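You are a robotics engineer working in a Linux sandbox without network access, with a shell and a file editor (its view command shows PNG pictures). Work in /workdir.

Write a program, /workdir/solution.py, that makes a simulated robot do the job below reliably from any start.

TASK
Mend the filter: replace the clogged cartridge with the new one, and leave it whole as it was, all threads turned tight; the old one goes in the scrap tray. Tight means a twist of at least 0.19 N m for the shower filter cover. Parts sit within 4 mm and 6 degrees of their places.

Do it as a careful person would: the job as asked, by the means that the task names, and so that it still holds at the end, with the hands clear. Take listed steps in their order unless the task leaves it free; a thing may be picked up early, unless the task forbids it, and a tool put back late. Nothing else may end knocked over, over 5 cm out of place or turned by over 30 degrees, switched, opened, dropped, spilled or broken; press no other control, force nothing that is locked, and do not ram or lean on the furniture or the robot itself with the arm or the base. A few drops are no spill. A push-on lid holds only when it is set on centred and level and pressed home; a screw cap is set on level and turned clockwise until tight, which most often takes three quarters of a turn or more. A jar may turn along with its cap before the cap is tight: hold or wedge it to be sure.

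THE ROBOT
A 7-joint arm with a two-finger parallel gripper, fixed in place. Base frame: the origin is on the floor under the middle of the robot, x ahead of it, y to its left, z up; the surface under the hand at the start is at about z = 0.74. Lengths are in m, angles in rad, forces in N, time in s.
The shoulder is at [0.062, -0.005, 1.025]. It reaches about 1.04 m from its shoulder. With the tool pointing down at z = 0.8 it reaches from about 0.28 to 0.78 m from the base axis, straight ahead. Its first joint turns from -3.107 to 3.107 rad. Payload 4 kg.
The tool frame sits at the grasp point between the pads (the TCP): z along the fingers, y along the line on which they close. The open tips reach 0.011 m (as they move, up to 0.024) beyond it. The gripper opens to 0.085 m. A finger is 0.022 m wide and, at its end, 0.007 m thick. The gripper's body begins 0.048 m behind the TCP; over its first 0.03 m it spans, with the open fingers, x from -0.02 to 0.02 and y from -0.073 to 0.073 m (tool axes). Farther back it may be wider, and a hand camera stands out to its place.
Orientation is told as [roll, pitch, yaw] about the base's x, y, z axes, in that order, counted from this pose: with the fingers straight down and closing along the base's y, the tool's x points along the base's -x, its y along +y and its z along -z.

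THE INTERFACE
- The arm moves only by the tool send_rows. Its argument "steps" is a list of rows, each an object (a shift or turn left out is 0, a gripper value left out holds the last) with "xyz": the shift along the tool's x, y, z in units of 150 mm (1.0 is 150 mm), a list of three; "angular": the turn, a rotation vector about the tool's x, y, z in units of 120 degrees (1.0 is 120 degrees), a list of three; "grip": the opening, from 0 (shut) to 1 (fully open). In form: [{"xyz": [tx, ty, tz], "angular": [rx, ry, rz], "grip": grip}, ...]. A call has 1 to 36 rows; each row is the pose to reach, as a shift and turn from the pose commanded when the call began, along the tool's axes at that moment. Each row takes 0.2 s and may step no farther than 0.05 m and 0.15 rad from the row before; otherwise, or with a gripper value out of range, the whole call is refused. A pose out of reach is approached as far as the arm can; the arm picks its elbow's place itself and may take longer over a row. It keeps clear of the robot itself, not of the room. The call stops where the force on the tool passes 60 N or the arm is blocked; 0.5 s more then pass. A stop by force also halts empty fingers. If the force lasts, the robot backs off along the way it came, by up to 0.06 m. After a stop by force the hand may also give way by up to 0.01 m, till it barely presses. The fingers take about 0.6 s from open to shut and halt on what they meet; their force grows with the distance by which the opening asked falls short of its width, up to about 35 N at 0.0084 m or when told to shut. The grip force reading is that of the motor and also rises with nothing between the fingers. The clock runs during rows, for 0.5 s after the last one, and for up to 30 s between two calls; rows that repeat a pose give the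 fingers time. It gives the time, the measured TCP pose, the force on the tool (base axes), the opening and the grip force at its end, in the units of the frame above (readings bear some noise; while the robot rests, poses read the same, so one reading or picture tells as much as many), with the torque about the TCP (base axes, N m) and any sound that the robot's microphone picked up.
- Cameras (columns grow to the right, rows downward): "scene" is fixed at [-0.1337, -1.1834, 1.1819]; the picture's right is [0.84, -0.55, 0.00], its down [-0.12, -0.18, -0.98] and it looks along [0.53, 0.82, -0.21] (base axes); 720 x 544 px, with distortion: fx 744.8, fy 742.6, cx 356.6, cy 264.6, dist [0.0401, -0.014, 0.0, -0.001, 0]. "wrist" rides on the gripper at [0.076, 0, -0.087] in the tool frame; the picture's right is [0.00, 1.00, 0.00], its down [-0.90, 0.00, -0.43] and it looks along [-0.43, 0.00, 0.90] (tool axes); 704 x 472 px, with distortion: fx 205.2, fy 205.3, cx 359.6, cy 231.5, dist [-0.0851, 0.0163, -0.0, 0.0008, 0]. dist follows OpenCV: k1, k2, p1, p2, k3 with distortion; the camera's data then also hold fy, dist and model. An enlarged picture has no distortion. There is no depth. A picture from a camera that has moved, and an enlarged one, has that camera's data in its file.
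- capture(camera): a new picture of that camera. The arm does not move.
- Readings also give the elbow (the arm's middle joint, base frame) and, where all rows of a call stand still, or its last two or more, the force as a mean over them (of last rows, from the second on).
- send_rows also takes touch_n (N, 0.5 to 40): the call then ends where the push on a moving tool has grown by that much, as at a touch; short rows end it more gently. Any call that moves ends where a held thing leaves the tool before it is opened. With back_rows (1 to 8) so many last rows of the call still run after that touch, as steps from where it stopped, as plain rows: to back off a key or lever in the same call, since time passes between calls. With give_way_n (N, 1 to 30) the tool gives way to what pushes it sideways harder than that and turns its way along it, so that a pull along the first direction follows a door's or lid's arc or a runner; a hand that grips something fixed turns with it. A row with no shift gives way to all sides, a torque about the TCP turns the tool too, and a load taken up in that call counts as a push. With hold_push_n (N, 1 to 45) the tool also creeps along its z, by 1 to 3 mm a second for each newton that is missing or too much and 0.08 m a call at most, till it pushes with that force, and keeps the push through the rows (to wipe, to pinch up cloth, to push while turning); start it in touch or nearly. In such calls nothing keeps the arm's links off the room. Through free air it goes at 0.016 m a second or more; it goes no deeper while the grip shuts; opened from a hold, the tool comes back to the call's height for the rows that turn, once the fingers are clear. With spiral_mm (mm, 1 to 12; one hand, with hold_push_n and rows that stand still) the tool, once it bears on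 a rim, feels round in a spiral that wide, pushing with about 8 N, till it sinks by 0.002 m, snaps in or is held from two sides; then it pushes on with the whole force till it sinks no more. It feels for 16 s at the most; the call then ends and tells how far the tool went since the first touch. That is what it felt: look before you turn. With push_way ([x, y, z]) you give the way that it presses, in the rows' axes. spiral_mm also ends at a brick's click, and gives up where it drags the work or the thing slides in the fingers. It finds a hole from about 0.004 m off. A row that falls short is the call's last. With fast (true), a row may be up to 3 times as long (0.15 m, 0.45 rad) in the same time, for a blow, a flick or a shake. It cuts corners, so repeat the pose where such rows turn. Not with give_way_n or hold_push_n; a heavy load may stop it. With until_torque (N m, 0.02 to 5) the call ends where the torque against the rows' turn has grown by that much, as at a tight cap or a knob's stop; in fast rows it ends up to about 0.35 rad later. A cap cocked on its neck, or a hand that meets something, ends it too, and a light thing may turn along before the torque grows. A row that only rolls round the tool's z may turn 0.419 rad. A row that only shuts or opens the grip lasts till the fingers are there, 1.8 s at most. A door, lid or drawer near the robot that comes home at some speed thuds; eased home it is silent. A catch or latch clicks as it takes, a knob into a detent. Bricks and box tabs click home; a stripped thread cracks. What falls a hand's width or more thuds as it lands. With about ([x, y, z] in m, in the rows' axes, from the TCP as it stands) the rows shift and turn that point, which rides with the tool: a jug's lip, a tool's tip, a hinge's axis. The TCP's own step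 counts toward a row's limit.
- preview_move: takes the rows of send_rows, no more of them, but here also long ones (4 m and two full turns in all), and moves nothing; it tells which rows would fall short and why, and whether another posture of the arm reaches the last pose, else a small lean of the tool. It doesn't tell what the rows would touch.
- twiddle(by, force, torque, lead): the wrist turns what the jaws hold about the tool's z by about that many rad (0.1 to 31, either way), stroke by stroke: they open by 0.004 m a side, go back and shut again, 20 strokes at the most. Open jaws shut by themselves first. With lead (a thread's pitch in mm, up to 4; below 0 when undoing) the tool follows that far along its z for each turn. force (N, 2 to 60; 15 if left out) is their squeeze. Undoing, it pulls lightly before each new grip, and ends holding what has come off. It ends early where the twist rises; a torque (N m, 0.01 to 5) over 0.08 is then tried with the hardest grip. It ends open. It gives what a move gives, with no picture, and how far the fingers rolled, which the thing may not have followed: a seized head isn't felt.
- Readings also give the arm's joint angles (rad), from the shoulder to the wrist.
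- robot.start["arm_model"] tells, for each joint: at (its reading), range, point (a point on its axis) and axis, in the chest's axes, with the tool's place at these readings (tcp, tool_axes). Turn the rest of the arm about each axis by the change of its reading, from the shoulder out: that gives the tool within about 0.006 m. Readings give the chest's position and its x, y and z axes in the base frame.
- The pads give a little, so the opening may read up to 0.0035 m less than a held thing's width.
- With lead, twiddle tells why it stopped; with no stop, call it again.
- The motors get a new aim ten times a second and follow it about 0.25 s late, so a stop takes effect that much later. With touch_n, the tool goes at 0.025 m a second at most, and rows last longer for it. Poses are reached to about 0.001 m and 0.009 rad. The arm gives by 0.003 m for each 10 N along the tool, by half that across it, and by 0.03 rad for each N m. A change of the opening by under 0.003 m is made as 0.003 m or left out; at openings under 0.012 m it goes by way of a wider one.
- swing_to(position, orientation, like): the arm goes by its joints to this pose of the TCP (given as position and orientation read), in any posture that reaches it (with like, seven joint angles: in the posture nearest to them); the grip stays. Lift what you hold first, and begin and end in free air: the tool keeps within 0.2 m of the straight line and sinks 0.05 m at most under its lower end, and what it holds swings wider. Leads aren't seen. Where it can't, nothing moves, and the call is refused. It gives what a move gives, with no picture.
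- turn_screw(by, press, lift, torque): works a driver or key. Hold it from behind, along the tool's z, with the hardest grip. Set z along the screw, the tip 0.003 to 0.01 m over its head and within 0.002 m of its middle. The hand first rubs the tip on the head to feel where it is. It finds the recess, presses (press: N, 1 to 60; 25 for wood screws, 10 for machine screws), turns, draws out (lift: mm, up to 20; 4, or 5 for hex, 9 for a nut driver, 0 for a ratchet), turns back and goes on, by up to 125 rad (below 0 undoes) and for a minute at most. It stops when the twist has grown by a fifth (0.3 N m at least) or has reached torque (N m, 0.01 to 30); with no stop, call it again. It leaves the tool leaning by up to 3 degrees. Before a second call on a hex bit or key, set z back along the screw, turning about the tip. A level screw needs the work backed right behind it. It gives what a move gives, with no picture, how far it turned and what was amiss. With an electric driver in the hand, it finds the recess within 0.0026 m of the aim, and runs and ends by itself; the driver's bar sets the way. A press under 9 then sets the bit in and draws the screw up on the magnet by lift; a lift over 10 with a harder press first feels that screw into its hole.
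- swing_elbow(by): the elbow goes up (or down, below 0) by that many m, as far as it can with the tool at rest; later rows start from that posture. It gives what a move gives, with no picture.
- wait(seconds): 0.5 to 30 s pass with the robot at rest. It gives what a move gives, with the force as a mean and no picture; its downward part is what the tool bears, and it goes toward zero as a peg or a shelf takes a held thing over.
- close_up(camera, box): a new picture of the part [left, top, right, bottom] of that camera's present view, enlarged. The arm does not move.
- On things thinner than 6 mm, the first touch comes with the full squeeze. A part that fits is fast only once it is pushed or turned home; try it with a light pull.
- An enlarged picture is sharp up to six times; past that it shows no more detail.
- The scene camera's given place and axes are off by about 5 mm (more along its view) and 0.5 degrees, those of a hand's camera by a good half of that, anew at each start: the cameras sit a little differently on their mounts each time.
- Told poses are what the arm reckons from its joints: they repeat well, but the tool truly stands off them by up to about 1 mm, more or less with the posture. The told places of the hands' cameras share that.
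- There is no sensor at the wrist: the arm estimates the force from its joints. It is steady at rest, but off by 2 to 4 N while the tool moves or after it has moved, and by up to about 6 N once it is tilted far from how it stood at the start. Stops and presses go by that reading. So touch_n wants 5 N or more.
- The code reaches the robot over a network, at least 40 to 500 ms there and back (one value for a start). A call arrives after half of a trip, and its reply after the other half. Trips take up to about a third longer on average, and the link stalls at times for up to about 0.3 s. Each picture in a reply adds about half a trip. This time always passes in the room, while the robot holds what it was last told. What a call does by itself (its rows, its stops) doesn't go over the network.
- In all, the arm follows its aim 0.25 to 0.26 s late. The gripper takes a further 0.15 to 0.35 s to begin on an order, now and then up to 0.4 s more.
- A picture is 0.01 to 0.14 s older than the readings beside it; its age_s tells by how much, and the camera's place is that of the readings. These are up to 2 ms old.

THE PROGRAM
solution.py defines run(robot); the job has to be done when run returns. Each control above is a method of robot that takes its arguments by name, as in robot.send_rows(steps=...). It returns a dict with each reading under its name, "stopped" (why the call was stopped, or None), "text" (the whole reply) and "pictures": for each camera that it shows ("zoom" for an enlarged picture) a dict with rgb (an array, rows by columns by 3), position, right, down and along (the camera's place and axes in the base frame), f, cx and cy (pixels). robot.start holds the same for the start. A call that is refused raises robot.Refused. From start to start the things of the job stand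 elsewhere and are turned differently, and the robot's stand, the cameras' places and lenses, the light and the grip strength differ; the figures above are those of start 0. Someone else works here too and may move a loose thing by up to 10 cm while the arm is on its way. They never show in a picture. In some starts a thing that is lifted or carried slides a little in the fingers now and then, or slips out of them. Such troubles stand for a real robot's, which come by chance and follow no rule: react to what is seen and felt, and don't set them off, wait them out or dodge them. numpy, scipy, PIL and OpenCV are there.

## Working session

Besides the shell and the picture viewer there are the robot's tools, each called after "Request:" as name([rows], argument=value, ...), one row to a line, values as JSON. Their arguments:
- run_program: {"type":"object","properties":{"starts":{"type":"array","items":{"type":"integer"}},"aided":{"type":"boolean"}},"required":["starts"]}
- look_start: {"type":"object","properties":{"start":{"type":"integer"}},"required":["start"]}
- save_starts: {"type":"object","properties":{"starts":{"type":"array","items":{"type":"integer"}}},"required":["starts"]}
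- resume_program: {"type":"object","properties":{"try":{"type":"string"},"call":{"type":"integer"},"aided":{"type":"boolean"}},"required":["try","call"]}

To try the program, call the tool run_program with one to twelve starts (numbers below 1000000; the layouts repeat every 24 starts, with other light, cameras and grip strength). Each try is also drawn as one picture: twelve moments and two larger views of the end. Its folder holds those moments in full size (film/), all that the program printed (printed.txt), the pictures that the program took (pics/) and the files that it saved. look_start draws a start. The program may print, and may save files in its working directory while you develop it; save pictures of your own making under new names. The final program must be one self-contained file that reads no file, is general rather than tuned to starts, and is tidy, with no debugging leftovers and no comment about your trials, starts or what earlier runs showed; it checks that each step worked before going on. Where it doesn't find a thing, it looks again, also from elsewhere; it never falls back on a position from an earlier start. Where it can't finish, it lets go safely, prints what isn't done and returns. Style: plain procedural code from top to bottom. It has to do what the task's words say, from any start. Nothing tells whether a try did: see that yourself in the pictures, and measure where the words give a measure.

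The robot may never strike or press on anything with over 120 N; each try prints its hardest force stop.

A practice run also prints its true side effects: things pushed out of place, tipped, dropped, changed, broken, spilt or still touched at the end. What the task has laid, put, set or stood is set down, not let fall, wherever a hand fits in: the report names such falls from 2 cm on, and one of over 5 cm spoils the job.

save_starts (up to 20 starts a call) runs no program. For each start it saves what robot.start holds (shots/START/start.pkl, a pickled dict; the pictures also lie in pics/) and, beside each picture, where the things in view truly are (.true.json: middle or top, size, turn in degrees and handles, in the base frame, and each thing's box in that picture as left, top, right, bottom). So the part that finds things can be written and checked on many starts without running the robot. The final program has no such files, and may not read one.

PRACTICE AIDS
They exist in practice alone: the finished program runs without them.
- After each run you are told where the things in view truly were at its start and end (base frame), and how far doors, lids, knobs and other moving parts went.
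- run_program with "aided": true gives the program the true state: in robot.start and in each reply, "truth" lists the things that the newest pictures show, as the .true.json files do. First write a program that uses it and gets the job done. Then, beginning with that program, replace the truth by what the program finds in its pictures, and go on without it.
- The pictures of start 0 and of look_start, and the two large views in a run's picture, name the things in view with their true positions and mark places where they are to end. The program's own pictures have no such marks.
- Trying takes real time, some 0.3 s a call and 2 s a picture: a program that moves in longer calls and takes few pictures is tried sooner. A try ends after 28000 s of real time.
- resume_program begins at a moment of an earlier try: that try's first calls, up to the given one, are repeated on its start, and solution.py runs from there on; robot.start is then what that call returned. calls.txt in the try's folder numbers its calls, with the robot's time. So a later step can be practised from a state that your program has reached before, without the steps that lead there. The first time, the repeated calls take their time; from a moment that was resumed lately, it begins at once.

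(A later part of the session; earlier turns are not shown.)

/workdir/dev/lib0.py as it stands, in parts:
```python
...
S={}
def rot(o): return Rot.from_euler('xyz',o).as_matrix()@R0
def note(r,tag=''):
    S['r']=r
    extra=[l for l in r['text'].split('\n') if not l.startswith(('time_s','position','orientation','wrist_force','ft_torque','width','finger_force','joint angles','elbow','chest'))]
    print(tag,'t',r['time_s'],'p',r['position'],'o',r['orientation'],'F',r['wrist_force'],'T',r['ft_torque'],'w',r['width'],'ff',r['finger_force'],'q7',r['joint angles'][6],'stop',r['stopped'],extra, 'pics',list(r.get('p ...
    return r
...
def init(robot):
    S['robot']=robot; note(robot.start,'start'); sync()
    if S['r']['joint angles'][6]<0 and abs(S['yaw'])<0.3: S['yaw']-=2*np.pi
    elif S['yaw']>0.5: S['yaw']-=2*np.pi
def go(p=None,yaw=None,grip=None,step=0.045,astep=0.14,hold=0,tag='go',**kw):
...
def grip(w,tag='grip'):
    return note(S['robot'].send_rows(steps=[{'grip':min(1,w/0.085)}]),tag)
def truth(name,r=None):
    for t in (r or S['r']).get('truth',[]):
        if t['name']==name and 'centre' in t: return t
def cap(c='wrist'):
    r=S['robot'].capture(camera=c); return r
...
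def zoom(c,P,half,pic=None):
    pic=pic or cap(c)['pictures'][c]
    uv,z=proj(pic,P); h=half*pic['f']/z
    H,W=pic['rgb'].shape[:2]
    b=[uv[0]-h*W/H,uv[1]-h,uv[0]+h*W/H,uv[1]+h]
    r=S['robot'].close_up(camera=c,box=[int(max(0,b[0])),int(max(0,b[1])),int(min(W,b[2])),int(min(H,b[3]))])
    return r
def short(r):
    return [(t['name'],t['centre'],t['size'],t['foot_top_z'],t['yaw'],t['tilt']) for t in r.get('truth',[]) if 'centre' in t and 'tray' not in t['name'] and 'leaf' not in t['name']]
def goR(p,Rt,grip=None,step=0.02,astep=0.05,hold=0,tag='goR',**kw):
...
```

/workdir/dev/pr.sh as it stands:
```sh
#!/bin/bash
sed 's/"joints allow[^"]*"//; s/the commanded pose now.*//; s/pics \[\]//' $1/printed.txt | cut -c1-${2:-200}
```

```bash
cd /workdir; cat > dev/a1.py <<'E'
import time
LOG=[]
def tt(name,r=None):
    t=truth(name,r); return None if t is None else np.array(t['centre'])
def campic():
    r=S['r']; R=rot(r['orientation']); p=np.array(r['position'])
    return dict(position=p+R@[0.0763,0,-0.087],right=R@[0,1,0],down=R@[-0.902,0,-0.4318],along=R@[-0.4318,0,0.902],f=205.2,cx=359.6,cy=231.5,dist=[-0.0851,0.0163],rgb=np.zeros((472,704)))
def shot(tag,P=None,half=0.05,c='wrist'):
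    if P is None: r=cap(c); pic=r['pictures'][c]
    else: r=zoom(c,P,half,campic()); pic=r['pictures']['zoom']
    import cv2
    pic=dict(pic); pic['rgb']=cv2.imencode('.png',pic['rgb'])[1]
    LOG.append(dict(tag=tag,pic=pic,p=r['position'],o=r['orientation'],w=r['width'],truth=r.get('truth')))
    S['r']=r
    return r
def inhand(name,tag,r=None):
    r=r or S['r']; t=truth(name,r)
    if t is None: print('   INHAND',tag,name,'unseen'); return
    R=rot(r['orientation']); d=R.T@(np.array(t['centre'])-r['position'])
    print('   INHAND',tag,name,np.round(d*1000,1),'tilt',t['tilt'],'yaw',t['yaw'],'at',t['centre'],'w',r['width'])
    return np.array(t['centre'])-r['position']
class Lost(Exception): pass
def carry(name,p,yaw=None,**kw):
    r=go(p,yaw,**kw); inhand(name,'carry')
    if r['stopped'] and 'force on the tool changed' not in r['stopped']:
        note(S['robot'].wait(seconds=2)); r=shot('lost'); print(short(r)); r=shot('lost',c='scene'); print(short(r)); raise Lost
    return r
def reach(p,L=0.725):
    p=np.array(p,float); d=p[:2]-[0.06,0]; m=math.sqrt(L*L-(p[2]+0.31-1.025)**2); n=np.linalg.norm(d)
    if n>m: p[:2]=[0.06,0]+d*m/n
    return p
def camover(P,yaw,z):
    return reach([P[0]+0.076*math.cos(yaw),P[1]+0.076*math.sin(yaw),z])
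def pick(name,ztop,zg,w,yaw):
    for k in range(3):
        c=tt(name,shot('wide '+name))
        if c is None: c=tt(name,cap('scene'))
        if np.linalg.norm(c[:2]-S['p'][:2])<0.002 and k: break
        if k: print('   MOVED',name,c)
        go(reach([c[0],c[1],0.92]),yaw,grip=w/0.085); go(reach([c[0],c[1],zg+0.05],0.733),hold=1)
    shot('pre '+name,[c[0],c[1],ztop])
    go([c[0],c[1],zg],step=0.02); grip(0); inhand(name,'gripped')
def job(robot):
    init(robot)
    go([0.5,0.0,1.12],-np.pi/2,grip=1); r=shot('survey'); shot('scene',c='scene')
    c=tt('shower filter cover')
    go([0.5,0.22,1.12]); shot('survey')
    go([0.5,-0.25,1.12]); r=shot('survey')
    n=tt('new cartridge',cap('scene'))
    for yaw,z,over in ((-30,0.92,1),(-90,0.9,0),(-150,0.9,0),(-90,0.95,1),(-30,0.9,0)):
        y=np.radians(yaw)
        go(camover(c,y,z+0.03) if over else [c[0],c[1],z+0.03],y,hold=1); shot('cover',[c[0],c[1],0.86],0.055)
    shot('wide cover')
    go([c[0],c[1],0.93],np.radians(-150),grip=0.056/0.085); z=0.873
    go([c[0],c[1],z],step=0.02)
    for k in range(10):
        grip(0); z=min(z+0.00067,0.8795)
        go([c[0],c[1],z],np.radians(-30),astep=0.14,tag='undo')
        if k==9: break
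        grip(0.055); go(None,np.radians(-150))
    N='shower filter cover'
    shot('hand '+N,S['p']+[0,0,-0.015],0.05); inhand(N,'gripped')
    carry(N,[c[0],c[1],z+0.012],step=0.003); carry(N,[c[0],c[1],0.945],step=0.015)
    cands=[c[:2]+d for d in ([-0.07,0.13],[0.06,0.13],[-0.1,0.17],[0.0,0.16])]
    n=tt('new cartridge',cap('scene'))
    s=[q for q in cands if np.linalg.norm(q-n[:2])>0.13][0]
    carry(N,[s[0],s[1],0.945],-np.pi/2,step=0.02); carry(N,[s[0],s[1],0.84],step=0.02)
    shot('hand '+N,S['p']+[0,0,-0.015],0.05)
    carry(N,[s[0],s[1],0.81],step=0.004,touch_n=5); grip(0.06); go([s[0],s[1],0.92])
    N='sediment pad'
    go(camover(c,-np.pi/2,0.92),hold=1); shot('top pad',[c[0],c[1],0.83])
    pick(N,0.841,0.855,0.062,-np.pi/2)
    go(S['p']+[0,0,-0.007],step=0.002,hold=1)
    p0=S['p'].copy(); Rb=S['R'].copy(); piv=np.array([p0[0]-0.023,p0[1],0.831-0.007])
    for a in (5,10,15,20):
        Q=Rot.from_rotvec([0,-np.radians(a),0]).as_matrix()
        goR(piv+Q@(p0-piv)+[0.003*min(1,a/10),0,0],Q@Rb,astep=0.02,tag='pry'); print('   ',[(s_[0][:5],s_[1],s_[5]) for s_ in short(S['r']) if 'new' not in s_[0] and 'cover' not in s_[0]])
    goR(S['p']+[0,0,0.018],S['R'],step=0.003,tag='off')
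    go([c[0],c[1],0.885]); r=shot('hand '+N,S['p']+[0,0,-0.015],0.05); inhand(N,'off'); print('   PRY',tt('clogged cartridge'),tt('shower filter housing'))
    if tt('clogged cartridge')[2]>0.81: raise Lost
    s2=[q for q in (c[:2]+d for d in ([0.04,0.17],[0.06,0.1],[-0.11,0.0],[-0.11,0.07],[0.1,0.16])) if np.linalg.norm(q-n[:2])>0.11 and np.linalg.norm(q-s)>0.11 and np.linalg.norm(q-[0.06,0])<0.7][0]
    carry(N,[s2[0],s2[1],0.885],step=0.02); carry(N,[s2[0],s2[1],0.775],step=0.02); carry(N,[s2[0],s2[1],0.755],step=0.004,touch_n=5); grip(0.06); go([s2[0],s2[1],0.9])
    N='clogged cartridge'
    go(camover(c,-np.pi/2,0.9),hold=1); shot('top old',[c[0],c[1],0.83])
    pick(N,0.831,0.826,0.07,-np.pi/2)
    carry(N,S['p']+[0,0,0.035],step=0.007); carry(N,[c[0],c[1],0.895],step=0.02); shot('hand '+N,S['p'],0.055)
    t=tt('scrap tray',cap('scene')); t=c+[0.005,0.32,0] if t is None else t
    t=t+[-0.03,-0.03,0]
    carry(N,reach([t[0],t[1],0.895]),step=0.02); carry(N,[t[0],t[1],0.81],step=0.02); carry(N,[t[0],t[1],0.785],step=0.004,touch_n=5); grip(0.07); go(reach([t[0],t[1],0.9]))
    shot('wide tray')
    go(camover(c,-np.pi/2,0.9),hold=1); shot('top housing',[c[0],c[1],0.79])
    go([c[0],c[1],0.9],hold=1); shot('pre housing',[c[0],c[1],0.79])
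    N='new cartridge'
    n=tt(N,cap('scene')); az=math.atan2(n[1],n[0]-0.06); d=math.atan2(n[1]-c[1],n[0]-c[0])
    yaw=max(np.radians([-90,-75,-60,-45]),key=lambda y:abs(math.cos(y-d)))
    go(camover(n,yaw,0.9),yaw,hold=1); shot('top new',[n[0],n[1],0.799])
    pick(N,0.799,0.794,0.07,yaw)
    carry(N,reach(S['p']+[0,0,0.05],0.733),step=0.015); carry(N,reach(S['p']+[0,0,0.04]),step=0.02)
    carry(N,[c[0],c[1],0.885],-np.pi/2,step=0.02); shot('hand '+N,S['p'],0.055)
    d=inhand(N,'over'); q=c[:2]-d[:2]
    carry(N,[q[0],q[1],0.86],step=0.01); carry(N,[q[0],q[1],0.815],step=0.004,touch_n=5); grip(0.07); go([c[0],c[1],0.9])
    shot('pre newin',[c[0],c[1],0.83]); print('   IN',tt(N))
    N='sediment pad'
    pick(N,0.75,0.763,0.064,-np.pi/2)
    carry(N,S['p']+[0,0,0.115],step=0.02); c2=tt('new cartridge',cap('scene')); carry(N,[c2[0],c2[1],0.878],step=0.02); shot('hand '+N,S['p']+[0,0,-0.015],0.05)
    d=inhand(N,'over'); q=c2[:2]-d[:2]
    carry(N,[q[0],q[1],0.868],step=0.01); carry(N,[q[0],q[1],0.845],step=0.003,touch_n=8); go(S['p']+[0,0,-0.008],step=0.002,hold=1); go(S['p']+[0,0,0.008]); grip(0.06); go([c[0],c[1],0.92])
    shot('pre padon',[c[0],c[1],0.83]); print('   ON',tt(N))
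    N='shower filter cover'
    pick(N,0.823,0.827,0.06,-np.pi/2)
    carry(N,S['p']+[0,0,0.118],step=0.02); carry(N,[c[0],c[1],0.945],np.radians(-30),step=0.02); shot('hand '+N,S['p']+[0,0,-0.015],0.05)
    d=inhand(N,'over'); q=c[:2]-d[:2]
    carry(N,[q[0],q[1],0.895],step=0.01); carry(N,[q[0],q[1],0.865],step=0.004,touch_n=5)
    z=S['p'][2]
    for k in range(12):
        z-=0.00067
        r=go([c[0],c[1],z-0.001],np.radians(-150),until_torque=0.6,tag='turn'); print('   TURN',k,[(s_[1],s_[4],s_[5]) for s_ in short(r) if 'shower' in s_[0]])
        if r['stopped']: break
        grip(0.055); go([c[0],c[1],z],np.radians(-30)); grip(0)
    grip(0.06); go([c[0],c[1],0.93],-np.pi/2); shot('cover end',[c[0],c[1],0.86],0.055)
def run(robot):
    t=time.time()
    try: job(robot)
    except Lost: print('LOST')
    finally:
        pickle.dump(LOG,open('log.pkl','wb')); print('real',time.time()-t)
E
cat dev/lib0.py dev/a1.py > solution.py
```

```text
(no output)
```

Request:
run_program(starts=[1,10], aided=true)

```text
start 1: the program crashed; ended at 8 s after 3 calls; force stops 0; side effects: none; picture: runs/016_start1/film.png
truly, at the start (base frame, m): new cartridge middle [0.5, 0.017, 0.773], turned -44.0 degrees; shower filter cover middle [0.615, 0.05, 0.827], turned -90.0 degrees; scrap tray top [0.62, 0.37, 0.744], turned -90.0 degrees; shower filter housing middle [0.615, 0.05, 0.772], turned -90.0 degrees; leaflet middle [0.772, -0.173, 0.873], turned -89.0 degrees
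truly, at the end (base frame, m): new cartridge middle [0.5, 0.017, 0.773], turned -44.0 degrees; shower filter cover middle [0.615, 0.05, 0.827], turned -90.0 degrees; scrap tray top [0.62, 0.37, 0.744], turned -90.0 degrees; shower filter housing middle [0.615, 0.05, 0.772], turned -90.0 degrees; leaflet middle [0.772, -0.173, 0.873], turned -89.0 degrees
start t 0.0 p [0.5315, -0.1117, 1.0276] o [0.0, 0.0, 0.0] F [0.0, 0.0, 0.0] T [0.02, 0.0, 0.0] w 0.0853 ff 0.0 q7 -2.649 stop None [] pics ['scene', 'wrist']
go t 4.0 p [0.5157, -0.056, 1.0741] o [0.0, 0.002, 2.358] F [1.4, 0.1, -1.8] T [-0.19, -0.03, -0.07] w 0.0853 ff 0.0 q7 -0.607 stop None ["joints allow a turn about the tool's z of: [2.618, -4.538]"] pics []
go t 8.0 p [0.5001, -0.0006, 1.1199] o [0.0, 0.004, -1.569] F [0.4, -0.4, -0.8] T [0.02, 0.13, -0.03] w 0.0853 ff 0.1 q7 1.501 stop None ["joints allow a turn about the tool's z of: [4.887, -2.269]"] pics []
real 5.052877902984619
Traceback (most recent call last):
  File "solution.py", line 198, in run
    try: job(robot)
         ~~~^^^^^^^
  File "solution.py", line 120, in job
    go([0.5,0.0,1.12],-np.pi/2,grip=1); r=shot('survey'); shot('scene',c='scene')
                                          ~~~~^^^^^^^^^^
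  File "solution.py", line 88, in shot
    LOG.append(dict(tag=tag,pic=pic,p=r['position'],o=r['orientation'],w=r['width'],truth=r.get('truth')))
                                      ~^^^^^^^^^^^^
KeyError: 'position'

start 10: the program crashed; ended at 3 s after 2 calls; force stops 0; side effects: none; picture: runs/016_start10/film.png
truly, at the start (base frame, m): new cartridge middle [0.571, -0.103, 0.773], turned -73.0 degrees; shower filter cover middle [0.665, -0.1, 0.827], turned -90.0 degrees; shower filter housing middle [0.665, -0.1, 0.772], turned -90.0 degrees; scrap tray middle [0.67, 0.22, 0.755], turned -90.0 degrees
truly, at the end (base frame, m): new cartridge middle [0.571, -0.103, 0.773], turned -73.0 degrees; shower filter cover middle [0.665, -0.1, 0.827], turned -90.0 degrees; scrap tray top [0.67, 0.22, 0.744], turned -90.0 degrees; shower filter housing middle [0.665, -0.1, 0.772], turned -90.0 degrees
start t 0.0 p [0.4483, -0.0162, 1.0327] o [-0.003, -0.002, -0.002] F [0.0, 0.0, 0.0] T [-0.01, 0.01, 0.01] w 0.0853 ff 0.0 q7 2.363 stop None [] pics ['scene', 'wrist']
go t 3.0 p [0.4998, -0.0002, 1.1203] o [-0.002, 0.0, -1.571] F [-1.9, -0.1, -0.8] T [-0.02, -0.41, -0.03] w 0.0853 ff 0.0 q7 1.176 stop None ["joints allow a turn about the tool's z of: [4.538, -2.269]"] pics []
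real 2.581541061401367
Traceback (most recent call last):
  File "solution.py", line 198, in run
    try: job(robot)
         ~~~^^^^^^^
  File "solution.py", line 120, in job
    go([0.5,0.0,1.12],-np.pi/2,grip=1); r=shot('survey'); shot('scene',c='scene')
                                          ~~~~^^^^^^^^^^
  File "solution.py", line 88, in shot
    LOG.append(dict(tag=tag,pic=pic,p=r['position'],o=r['orientation'],w=r['width'],truth=r.get('truth')))
                                      ~^^^^^^^^^^^^
KeyError: 'position'
```

```bash
cd /workdir; for d in $(ls -d runs/* | tail -2); do ls $d; dev/pr.sh $d 230 | grep -v 'stop None' | cut -c1-170; done
```

```text
calls.txt
film
film.png
log.pkl
pics
printed.txt
solution.py
real 5.052877902984619
Traceback (most recent call last):
  File "solution.py", line 198, in run
    try: job(robot)
         ~~~^^^^^^^
  File "solution.py", line 120, in job
    go([0.5,0.0,1.12],-np.pi/2,grip=1); r=shot('survey'); shot('scene',c='scene')
                                          ~~~~^^^^^^^^^^
  File "solution.py", line 88, in shot
    LOG.append(dict(tag=tag,pic=pic,p=r['position'],o=r['orientation'],w=r['width'],truth=r.get('truth')))
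                                      ~^^^^^^^^^^^^
KeyError: 'position'
calls.txt
film
film.png
log.pkl
pics
printed.txt
solution.py
real 2.581541061401367
Traceback (most recent call last):
  File "solution.py", line 198, in run
    try: job(robot)
         ~~~^^^^^^^
  File "solution.py", line 120, in job
    go([0.5,0.0,1.12],-np.pi/2,grip=1); r=shot('survey'); shot('scene',c='scene')
                                          ~~~~^^^^^^^^^^
  File "solution.py", line 88, in shot
    LOG.append(dict(tag=tag,pic=pic,p=r['position'],o=r['orientation'],w=r['width'],truth=r.get('truth')))
                                      ~^^^^^^^^^^^^
KeyError: 'position'
```

```bash
cd /workdir && ls && cat dev/lib0.py && cat dev/a1.py && cat dev/pr.sh
```

```text
dev
pics
runs
shots
solution.py
start0
import numpy as np, math, pickle
from scipy.spatial.transform import Rotation as Rot
R0=np.diag([-1.,1.,-1.])
S={}
def rot(o): return Rot.from_euler('xyz',o).as_matrix()@R0
def note(r,tag=''):
    S['r']=r
    extra=[l for l in r['text'].split('\n') if not l.startswith(('time_s','position','orientation','wrist_force','ft_torque','width','finger_force','joint angles','elbow','chest'))]
    print(tag,'t',r['time_s'],'p',r['position'],'o',r['orientation'],'F',r['wrist_force'],'T',r['ft_torque'],'w',r['width'],'ff',r['finger_force'],'q7',r['joint angles'][6],'stop',r['stopped'],extra, 'pics',list(r.get('pictures',{}).keys()))
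    return r
def sync():
    r=S['r']; S['p']=np.array(r['position']); S['R']=rot(r['orientation'])
    y=r['orientation'][2]
    if 'yaw' in S: y+=2*np.pi*round((S['yaw']-y)/(2*np.pi))
    S['yaw']=y
def init(robot):
    S['robot']=robot; note(robot.start,'start'); sync()
    if S['r']['joint angles'][6]<0 and abs(S['yaw'])<0.3: S['yaw']-=2*np.pi
    elif S['yaw']>0.5: S['yaw']-=2*np.pi
def go(p=None,yaw=None,grip=None,step=0.045,astep=0.14,hold=0,tag='go',**kw):
    p0,R_0,y0=S['p'],S['R'],S['yaw']
    p=p0 if p is None else np.array(p,float); yaw=y0 if yaw is None else yaw
    if abs(yaw-y0)>3.0:
        go((p0+p)/2,(yaw+y0)/2,grip,step,astep,tag=tag)
        return go(p,yaw,grip,step,astep,hold,tag,**kw)
    Rt=rot([0,0,yaw]); rv=Rot.from_matrix(R_0.T@Rt).as_rotvec(); d=R_0.T@(p-p0)
    n=max(1,math.ceil(np.linalg.norm(d)/step),math.ceil(np.linalg.norm(rv)/astep))
    n=min(n,36-hold)
    rows=[]
    for i in list(range(1,n+1))+[n]*hold:
        row={'xyz':list(d*i/n/0.15),'angular':list(rv*i/n/(2*np.pi/3))}
        if grip is not None: row['grip']=grip
        rows.append(row)
    r=note(S['robot'].send_rows(steps=rows,**kw),tag)
    S['yaw']=yaw
    if r['stopped']: sync()
    else: S['p']=p; S['R']=Rt
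    return r
def grip(w,tag='grip'):
    return note(S['robot'].send_rows(steps=[{'grip':min(1,w/0.085)}]),tag)
def truth(name,r=None):
    for t in (r or S['r']).get('truth',[]):
        if t['name']==name and 'centre' in t: return t
def cap(c='wrist'):
    r=S['robot'].capture(camera=c); return r
def proj(pic,P):
    d=np.array(P)-pic['position']; z=d@pic['along']; x=d@pic['right']/z; y=d@pic['down']/z
    k=pic.get('dist',[0]*5); r2=x*x+y*y; g=1+k[0]*r2+k[1]*r2*r2
    return np.array([pic['cx']+pic['f']*x*g, pic['cy']+pic.get('fy',pic['f'])*y*g]),z
def zoom(c,P,half,pic=None):
    pic=pic or cap(c)['pictures'][c]
    uv,z=proj(pic,P); h=half*pic['f']/z
    H,W=pic['rgb'].shape[:2]
    b=[uv[0]-h*W/H,uv[1]-h,uv[0]+h*W/H,uv[1]+h]
    r=S['robot'].close_up(camera=c,box=[int(max(0,b[0])),int(max(0,b[1])),int(min(W,b[2])),int(min(H,b[3]))])
    return r
def short(r):
    return [(t['name'],t['centre'],t['size'],t['foot_top_z'],t['yaw'],t['tilt']) for t in r.get('truth',[]) if 'centre' in t and 'tray' not in t['name'] and 'leaf' not in t['name']]
def goR(p,Rt,grip=None,step=0.02,astep=0.05,hold=0,tag='goR',**kw):
    p0,R_0=S['p'],S['R']; p=np.array(p,float)
    rv=Rot.from_matrix(R_0.T@Rt).as_rotvec(); d=R_0.T@(p-p0)
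    n=min(36-hold,max(1,math.ceil(np.linalg.norm(d)/step),math.ceil(np.linalg.norm(rv)/astep)))
    rows=[]
    for i in list(range(1,n+1))+[n]*hold:
        row={'xyz':list(d*i/n/0.15),'angular':list(rv*i/n/(2*np.pi/3))}
        if grip is not None: row['grip']=grip
        rows.append(row)
    r=note(S['robot'].send_rows(steps=rows,**kw),tag)
    if r['stopped']: sync()
    else: S['p']=p; S['R']=Rt
    return r
def tr(tag):
    r=cap('scene'); print('   ',tag,[(s[0][:7],s[1],s[4],s[5]) for s in short(r) if s[0][:3] in('sed','clo') or 'hous' in s[0]])
def tra(tag):
    r=cap('scene'); print('   ',tag,[(s[0][:7]+s[0][-3:],s[1],s[4],s[5]) for s in short(r)]); return r
import time
LOG=[]
def tt(name,r=None):
    t=truth(name,r); return None if t is None else np.array(t['centre'])
def campic():
    r=S['r']; R=rot(r['orientation']); p=np.array(r['position'])
    return dict(position=p+R@[0.0763,0,-0.087],right=R@[0,1,0],down=R@[-0.902,0,-0.4318],along=R@[-0.4318,0,0.902],f=205.2,cx=359.6,cy=231.5,dist=[-0.0851,0.0163],rgb=np.zeros((472,704)))
def shot(tag,P=None,half=0.05,c='wrist'):
    if P is None: r=cap(c); pic=r['pictures'][c]
    else: r=zoom(c,P,half,campic()); pic=r['pictures']['zoom']
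    import cv2
    pic=dict(pic); pic['rgb']=cv2.imencode('.png',pic['rgb'])[1]
    LOG.append(dict(tag=tag,pic=pic,p=r['position'],o=r['orientation'],w=r['width'],truth=r.get('truth')))
    S['r']=r
    return r
def inhand(name,tag,r=None):
    r=r or S['r']; t=truth(name,r)
    if t is None: print('   INHAND',tag,name,'unseen'); return
    R=rot(r['orientation']); d=R.T@(np.array(t['centre'])-r['position'])
    print('   INHAND',tag,name,np.round(d*1000,1),'tilt',t['tilt'],'yaw',t['yaw'],'at',t['centre'],'w',r['width'])
    return np.array(t['centre'])-r['position']
class Lost(Exception): pass
def carry(name,p,yaw=None,**kw):
    r=go(p,yaw,**kw); inhand(name,'carry')
    if r['stopped'] and 'force on the tool changed' not in r['stopped']:
        note(S['robot'].wait(seconds=2)); r=shot('lost'); print(short(r)); r=shot('lost',c='scene'); print(short(r)); raise Lost
    return r
def reach(p,L=0.725):
    p=np.array(p,float); d=p[:2]-[0.06,0]; m=math.sqrt(L*L-(p[2]+0.31-1.025)**2); n=np.linalg.norm(d)
    if n>m: p[:2]=[0.06,0]+d*m/n
    return p
def camover(P,yaw,z):
    return reach([P[0]+0.076*math.cos(yaw),P[1]+0.076*math.sin(yaw),z])
def pick(name,ztop,zg,w,yaw):
    for k in range(3):
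        c=tt(name,shot('wide '+name))
        if c is None: c=tt(name,cap('scene'))
        if np.linalg.norm(c[:2]-S['p'][:2])<0.002 and k: break
        if k: print('   MOVED',name,c)
        go(reach([c[0],c[1],0.92]),yaw,grip=w/0.085); go(reach([c[0],c[1],zg+0.05],0.733),hold=1)
    shot('pre '+name,[c[0],c[1],ztop])
    go([c[0],c[1],zg],step=0.02); grip(0); inhand(name,'gripped')
def job(robot):
    init(robot)
    go([0.5,0.0,1.12],-np.pi/2,grip=1); r=shot('survey'); shot('scene',c='scene')
    c=tt('shower filter cover')
    go([0.5,0.22,1.12]); shot('survey')
    go([0.5,-0.25,1.12]); r=shot('survey')
    n=tt('new cartridge',cap('scene'))
    for yaw,z,over in ((-30,0.92,1),(-90,0.9,0),(-150,0.9,0),(-90,0.95,1),(-30,0.9,0)):
        y=np.radians(yaw)
        go(camover(c,y,z+0.03) if over else [c[0],c[1],z+0.03],y,hold=1); shot('cover',[c[0],c[1],0.86],0.055)
    shot('wide cover')
    go([c[0],c[1],0.93],np.radians(-150),grip=0.056/0.085); z=0.873
    go([c[0],c[1],z],step=0.02)
    for k in range(10):
        grip(0); z=min(z+0.00067,0.8795)
        go([c[0],c[1],z],np.radians(-30),astep=0.14,tag='undo')
        if k==9: break
        grip(0.055); go(None,np.radians(-150))
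    N='shower filter cover'
    shot('hand '+N,S['p']+[0,0,-0.015],0.05); inhand(N,'gripped')
    carry(N,[c[0],c[1],z+0.012],step=0.003); carry(N,[c[0],c[1],0.945],step=0.015)
    cands=[c[:2]+d for d in ([-0.07,0.13],[0.06,0.13],[-0.1,0.17],[0.0,0.16])]
    n=tt('new cartridge',cap('scene'))
    s=[q for q in cands if np.linalg.norm(q-n[:2])>0.13][0]
    carry(N,[s[0],s[1],0.945],-np.pi/2,step=0.02); carry(N,[s[0],s[1],0.84],step=0.02)
    shot('hand '+N,S['p']+[0,0,-0.015],0.05)
    carry(N,[s[0],s[1],0.81],step=0.004,touch_n=5); grip(0.06); go([s[0],s[1],0.92])
    N='sediment pad'
    go(camover(c,-np.pi/2,0.92),hold=1); shot('top pad',[c[0],c[1],0.83])
    pick(N,0.841,0.855,0.062,-np.pi/2)
    go(S['p']+[0,0,-0.007],step=0.002,hold=1)
    p0=S['p'].copy(); Rb=S['R'].copy(); piv=np.array([p0[0]-0.023,p0[1],0.831-0.007])
    for a in (5,10,15,20):
        Q=Rot.from_rotvec([0,-np.radians(a),0]).as_matrix()
        goR(piv+Q@(p0-piv)+[0.003*min(1,a/10),0,0],Q@Rb,astep=0.02,tag='pry'); print('   ',[(s_[0][:5],s_[1],s_[5]) for s_ in short(S['r']) if 'new' not in s_[0] and 'cover' not in s_[0]])
    goR(S['p']+[0,0,0.018],S['R'],step=0.003,tag='off')
    go([c[0],c[1],0.885]); r=shot('hand '+N,S['p']+[0,0,-0.015],0.05); inhand(N,'off'); print('   PRY',tt('clogged cartridge'),tt('shower filter housing'))
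    if tt('clogged cartridge')[2]>0.81: raise Lost
    s2=[q for q in (c[:2]+d for d in ([0.04,0.17],[0.06,0.1],[-0.11,0.0],[-0.11,0.07],[0.1,0.16])) if np.linalg.norm(q-n[:2])>0.11 and np.linalg.norm(q-s)>0.11 and np.linalg.norm(q-[0.06,0])<0.7][0]
    carry(N,[s2[0],s2[1],0.885],step=0.02); carry(N,[s2[0],s2[1],0.775],step=0.02); carry(N,[s2[0],s2[1],0.755],step=0.004,touch_n=5); grip(0.06); go([s2[0],s2[1],0.9])
    N='clogged cartridge'
    go(camover(c,-np.pi/2,0.9),hold=1); shot('top old',[c[0],c[1],0.83])
    pick(N,0.831,0.826,0.07,-np.pi/2)
    carry(N,S['p']+[0,0,0.035],step=0.007); carry(N,[c[0],c[1],0.895],step=0.02); shot('hand '+N,S['p'],0.055)
    t=tt('scrap tray',cap('scene')); t=c+[0.005,0.32,0] if t is None else t
    t=t+[-0.03,-0.03,0]
    carry(N,reach([t[0],t[1],0.895]),step=0.02); carry(N,[t[0],t[1],0.81],step=0.02); carry(N,[t[0],t[1],0.785],step=0.004,touch_n=5); grip(0.07); go(reach([t[0],t[1],0.9]))
    shot('wide tray')
    go(camover(c,-np.pi/2,0.9),hold=1); shot('top housing',[c[0],c[1],0.79])
    go([c[0],c[1],0.9],hold=1); shot('pre housing',[c[0],c[1],0.79])
    N='new cartridge'
    n=tt(N,cap('scene')); az=math.atan2(n[1],n[0]-0.06); d=math.atan2(n[1]-c[1],n[0]-c[0])
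    yaw=max(np.radians([-90,-75,-60,-45]),key=lambda y:abs(math.cos(y-d)))
    go(camover(n,yaw,0.9),yaw,hold=1); shot('top new',[n[0],n[1],0.799])
    pick(N,0.799,0.794,0.07,yaw)
    carry(N,reach(S['p']+[0,0,0.05],0.733),step=0.015); carry(N,reach(S['p']+[0,0,0.04]),step=0.02)
    carry(N,[c[0],c[1],0.885],-np.pi/2,step=0.02); shot('hand '+N,S['p'],0.055)
    d=inhand(N,'over'); q=c[:2]-d[:2]
    carry(N,[q[0],q[1],0.86],step=0.01); carry(N,[q[0],q[1],0.815],step=0.004,touch_n=5); grip(0.07); go([c[0],c[1],0.9])
    shot('pre newin',[c[0],c[1],0.83]); print('   IN',tt(N))
    N='sediment pad'
    pick(N,0.75,0.763,0.064,-np.pi/2)
    carry(N,S['p']+[0,0,0.115],step=0.02); c2=tt('new cartridge',cap('scene')); carry(N,[c2[0],c2[1],0.878],step=0.02); shot('hand '+N,S['p']+[0,0,-0.015],0.05)
    d=inhand(N,'over'); q=c2[:2]-d[:2]
    carry(N,[q[0],q[1],0.868],step=0.01); carry(N,[q[0],q[1],0.845],step=0.003,touch_n=8); go(S['p']+[0,0,-0.008],step=0.002,hold=1); go(S['p']+[0,0,0.008]); grip(0.06); go([c[0],c[1],0.92])
    shot('pre padon',[c[0],c[1],0.83]); print('   ON',tt(N))
    N='shower filter cover'
    pick(N,0.823,0.827,0.06,-np.pi/2)
    carry(N,S['p']+[0,0,0.118],step=0.02); carry(N,[c[0],c[1],0.945],np.radians(-30),step=0.02); shot('hand '+N,S['p']+[0,0,-0.015],0.05)
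    d=inhand(N,'over'); q=c[:2]-d[:2]
    carry(N,[q[0],q[1],0.895],step=0.01); carry(N,[q[0],q[1],0.865],step=0.004,touch_n=5)
    z=S['p'][2]
    for k in range(12):
        z-=0.00067
        r=go([c[0],c[1],z-0.001],np.radians(-150),until_torque=0.6,tag='turn'); print('   TURN',k,[(s_[1],s_[4],s_[5]) for s_ in short(r) if 'shower' in s_[0]])
        if r['stopped']: break
        grip(0.055); go([c[0],c[1],z],np.radians(-30)); grip(0)
    grip(0.06); go([c[0],c[1],0.93],-np.pi/2); shot('cover end',[c[0],c[1],0.86],0.055)
def run(robot):
    t=time.time()
    try: job(robot)
    except Lost: print('LOST')
    finally:
        pickle.dump(LOG,open('log.pkl','wb')); print('real',time.time()-t)
#!/bin/bash
sed 's/"joints allow[^"]*"//; s/the commanded pose now.*//; s/pics \[\]//' $1/printed.txt | cut -c1-${2:-200}
```

```bash
cd /workdir && python3 - <<'E'
import re
s=open('dev/a1.py').read()
s=s.replace("""    LOG.append(dict(tag=tag,pic=pic,p=r['position'],o=r['orientation'],w=r['width'],truth=r.get('truth')))
    S['r']=r
    return r""","""    r=dict(S['r'],truth=r.get('truth',[]))
    LOG.append(dict(tag=tag,pic=pic,p=r['position'],o=r['orientation'],w=r['width'],truth=r.get('truth')))
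    S['r']=r
    return r""")
open('dev/a1.py','w').write(s)
E
cat dev/lib0.py dev/a1.py > solution.py; ls runs
```

```text
002_start0
003_start0
004_start0
005_start0
006_start0
007_start0
008_start0
009_start0
010_start0
011_start0
012_start0
013_start0
014_start0
015_start0
016_start1
016_start10
```

Request:
run_program(starts=[1], aided=true)

```text
start 1: the program ran to its end; ended at 138 s after 68 calls; force stops 0; side effects: none; picture: runs/017_start1/film.png
truly, at the start (base frame, m): new cartridge middle [0.5, 0.017, 0.773], turned -44.0 degrees; shower filter cover middle [0.615, 0.05, 0.827], turned -90.0 degrees; scrap tray top [0.62, 0.37, 0.744], turned -90.0 degrees; shower filter housing middle [0.615, 0.05, 0.772], turned -90.0 degrees; leaflet middle [0.772, -0.173, 0.873], turned -89.0 degrees
truly, at the end (base frame, m): new cartridge middle [0.497, 0.011, 0.773], turned -46.0 degrees; sediment pad middle [0.615, 0.05, 0.836], turned -86.0 degrees; shower filter cover middle [0.538, 0.11, 0.777], turned 52.0 degrees; clogged cartridge middle [0.615, 0.05, 0.805], turned -86.0 degrees; scrap tray top [0.62, 0.37, 0.744], turned -90.0 degrees; shower filter housing middle [0.615, 0.05, 0.772], turned -86.0 degrees; scrap tray middle [0.62, 0.37, 0.755], turned -90.0 degrees; leaflet middle [0.772, -0.173, 0.873], turned -89.0 degrees
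 0.08] w 0.0439 ff 29.7 q7 2.278 stop None ["joints allow a turn about the tool's z of: [6.283, -1.222]"] pics []
   INHAND gripped shower filter cover [ 0.2  0.4 45.7] tilt 0 yaw 29.0 at [0.615, 0.05, 0.834] w 0.0439
go t 131.0 p [0.6147, 0.0495, 0.8914] o [0.0, -0.002, -0.525] F [-0.2, 0.5, -0.9] T [-0.21, -0.19, -0.12] w 0.0439 ff 29.6 q7 2.283 stop None ["joints allow a turn about the tool's z of: [6.283, -1.222]"] pics []
   INHAND carry shower filter cover [ 0.9  0.1 45.4] tilt 0 yaw 29.0 at [0.614, 0.05, 0.846] w 0.0439
go t 132.4 p [0.6144, 0.0492, 0.9453] o [0.0, -0.002, -0.525] F [0.5, -0.5, -1.3] T [-0.09, -0.04, 0.07] w 0.0439 ff 30.1 q7 2.307 stop None ["joints allow a turn about the tool's z of: [6.109, -1.047]"] pics []
   INHAND carry shower filter cover [ 0.8  0.5 46.3] tilt 0 yaw 29.0 at [0.614, 0.05, 0.899] w 0.0439
go t 134.9 p [0.5449, 0.1795, 0.9456] o [0.0, -0.005, -1.571] F [0.8, 0.4, 1.2] T [-0.2, -0.05, 0.07] w 0.0296 ff 1.9 q7 1.1 stop stopped in row 8: the held thing left the tool; the commanded pose is now the measured one ["joints allow a turn about the tool's z of: [5.061, -2.618]", 'heard: thud', 'stopped in row 8: the held thing left the tool; the commanded pose is now the measured one'] pics []
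   INHAND carry shower filter cover [-79.7  -8.9 159. ] tilt 100 yaw 11.0 at [0.536, 0.099, 0.787] w 0.0296
 t 137.4 p [0.5449, 0.1794, 0.9456] o [-0.002, -0.004, -1.569] F [0.9, 0.4, 1.2] T [-0.2, -0.06, 0.09] w 0.0 ff 22.6 q7 1.101 stop None ['mean force: [0.91, 0.38, 1.12]'] pics []
[('new cartridge', [0.497, 0.011, 0.773], [0.054, 0.054, 0.067], [0.74, 0.807], -46.0, 0), ('sediment pad', [0.615, 0.05, 0.836], [0.048, 0.046, 0.01], [0.831, 0.841], -86.0, 0), ('shower filter cover', [0.538, 0.11, 0.777], [0.076, 0.074, 0.083], [0.712, 0.843], 52.0, 115), ('clogged cartridge', [0.615, 0.05, 0.805], [0.054, 0.054, 0.067], [0.772, 0.839], -86.0, 0), ('shower filter housing', [0.615, 0.05, 0.772], [0.075, 0.073, 0.052], [0.746, 0.798], -86.0, 0)]
[('new cartridge', [0.497, 0.011, 0.773], [0.054, 0.054, 0.067], [0.74, 0.807], -46.0, 0), ('sediment pad', [0.615, 0.05, 0.836], [0.048, 0.046, 0.01], [0.831, 0.841], -86.0, 0), ('shower filter cover', [0.538, 0.11, 0.777], [0.076, 0.074, 0.083], [0.712, 0.843], 52.0, 115), ('clogged cartridge', [0.615, 0.05, 0.805], [0.054, 0.054, 0.067], [0.772, 0.839], -86.0, 0), ('shower filter housing', [0.615, 0.05, 0.772], [0.075, 0.073, 0.052], [0.746, 0.798], -86.0, 0)]
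LOST
real 118.06846261024475
```

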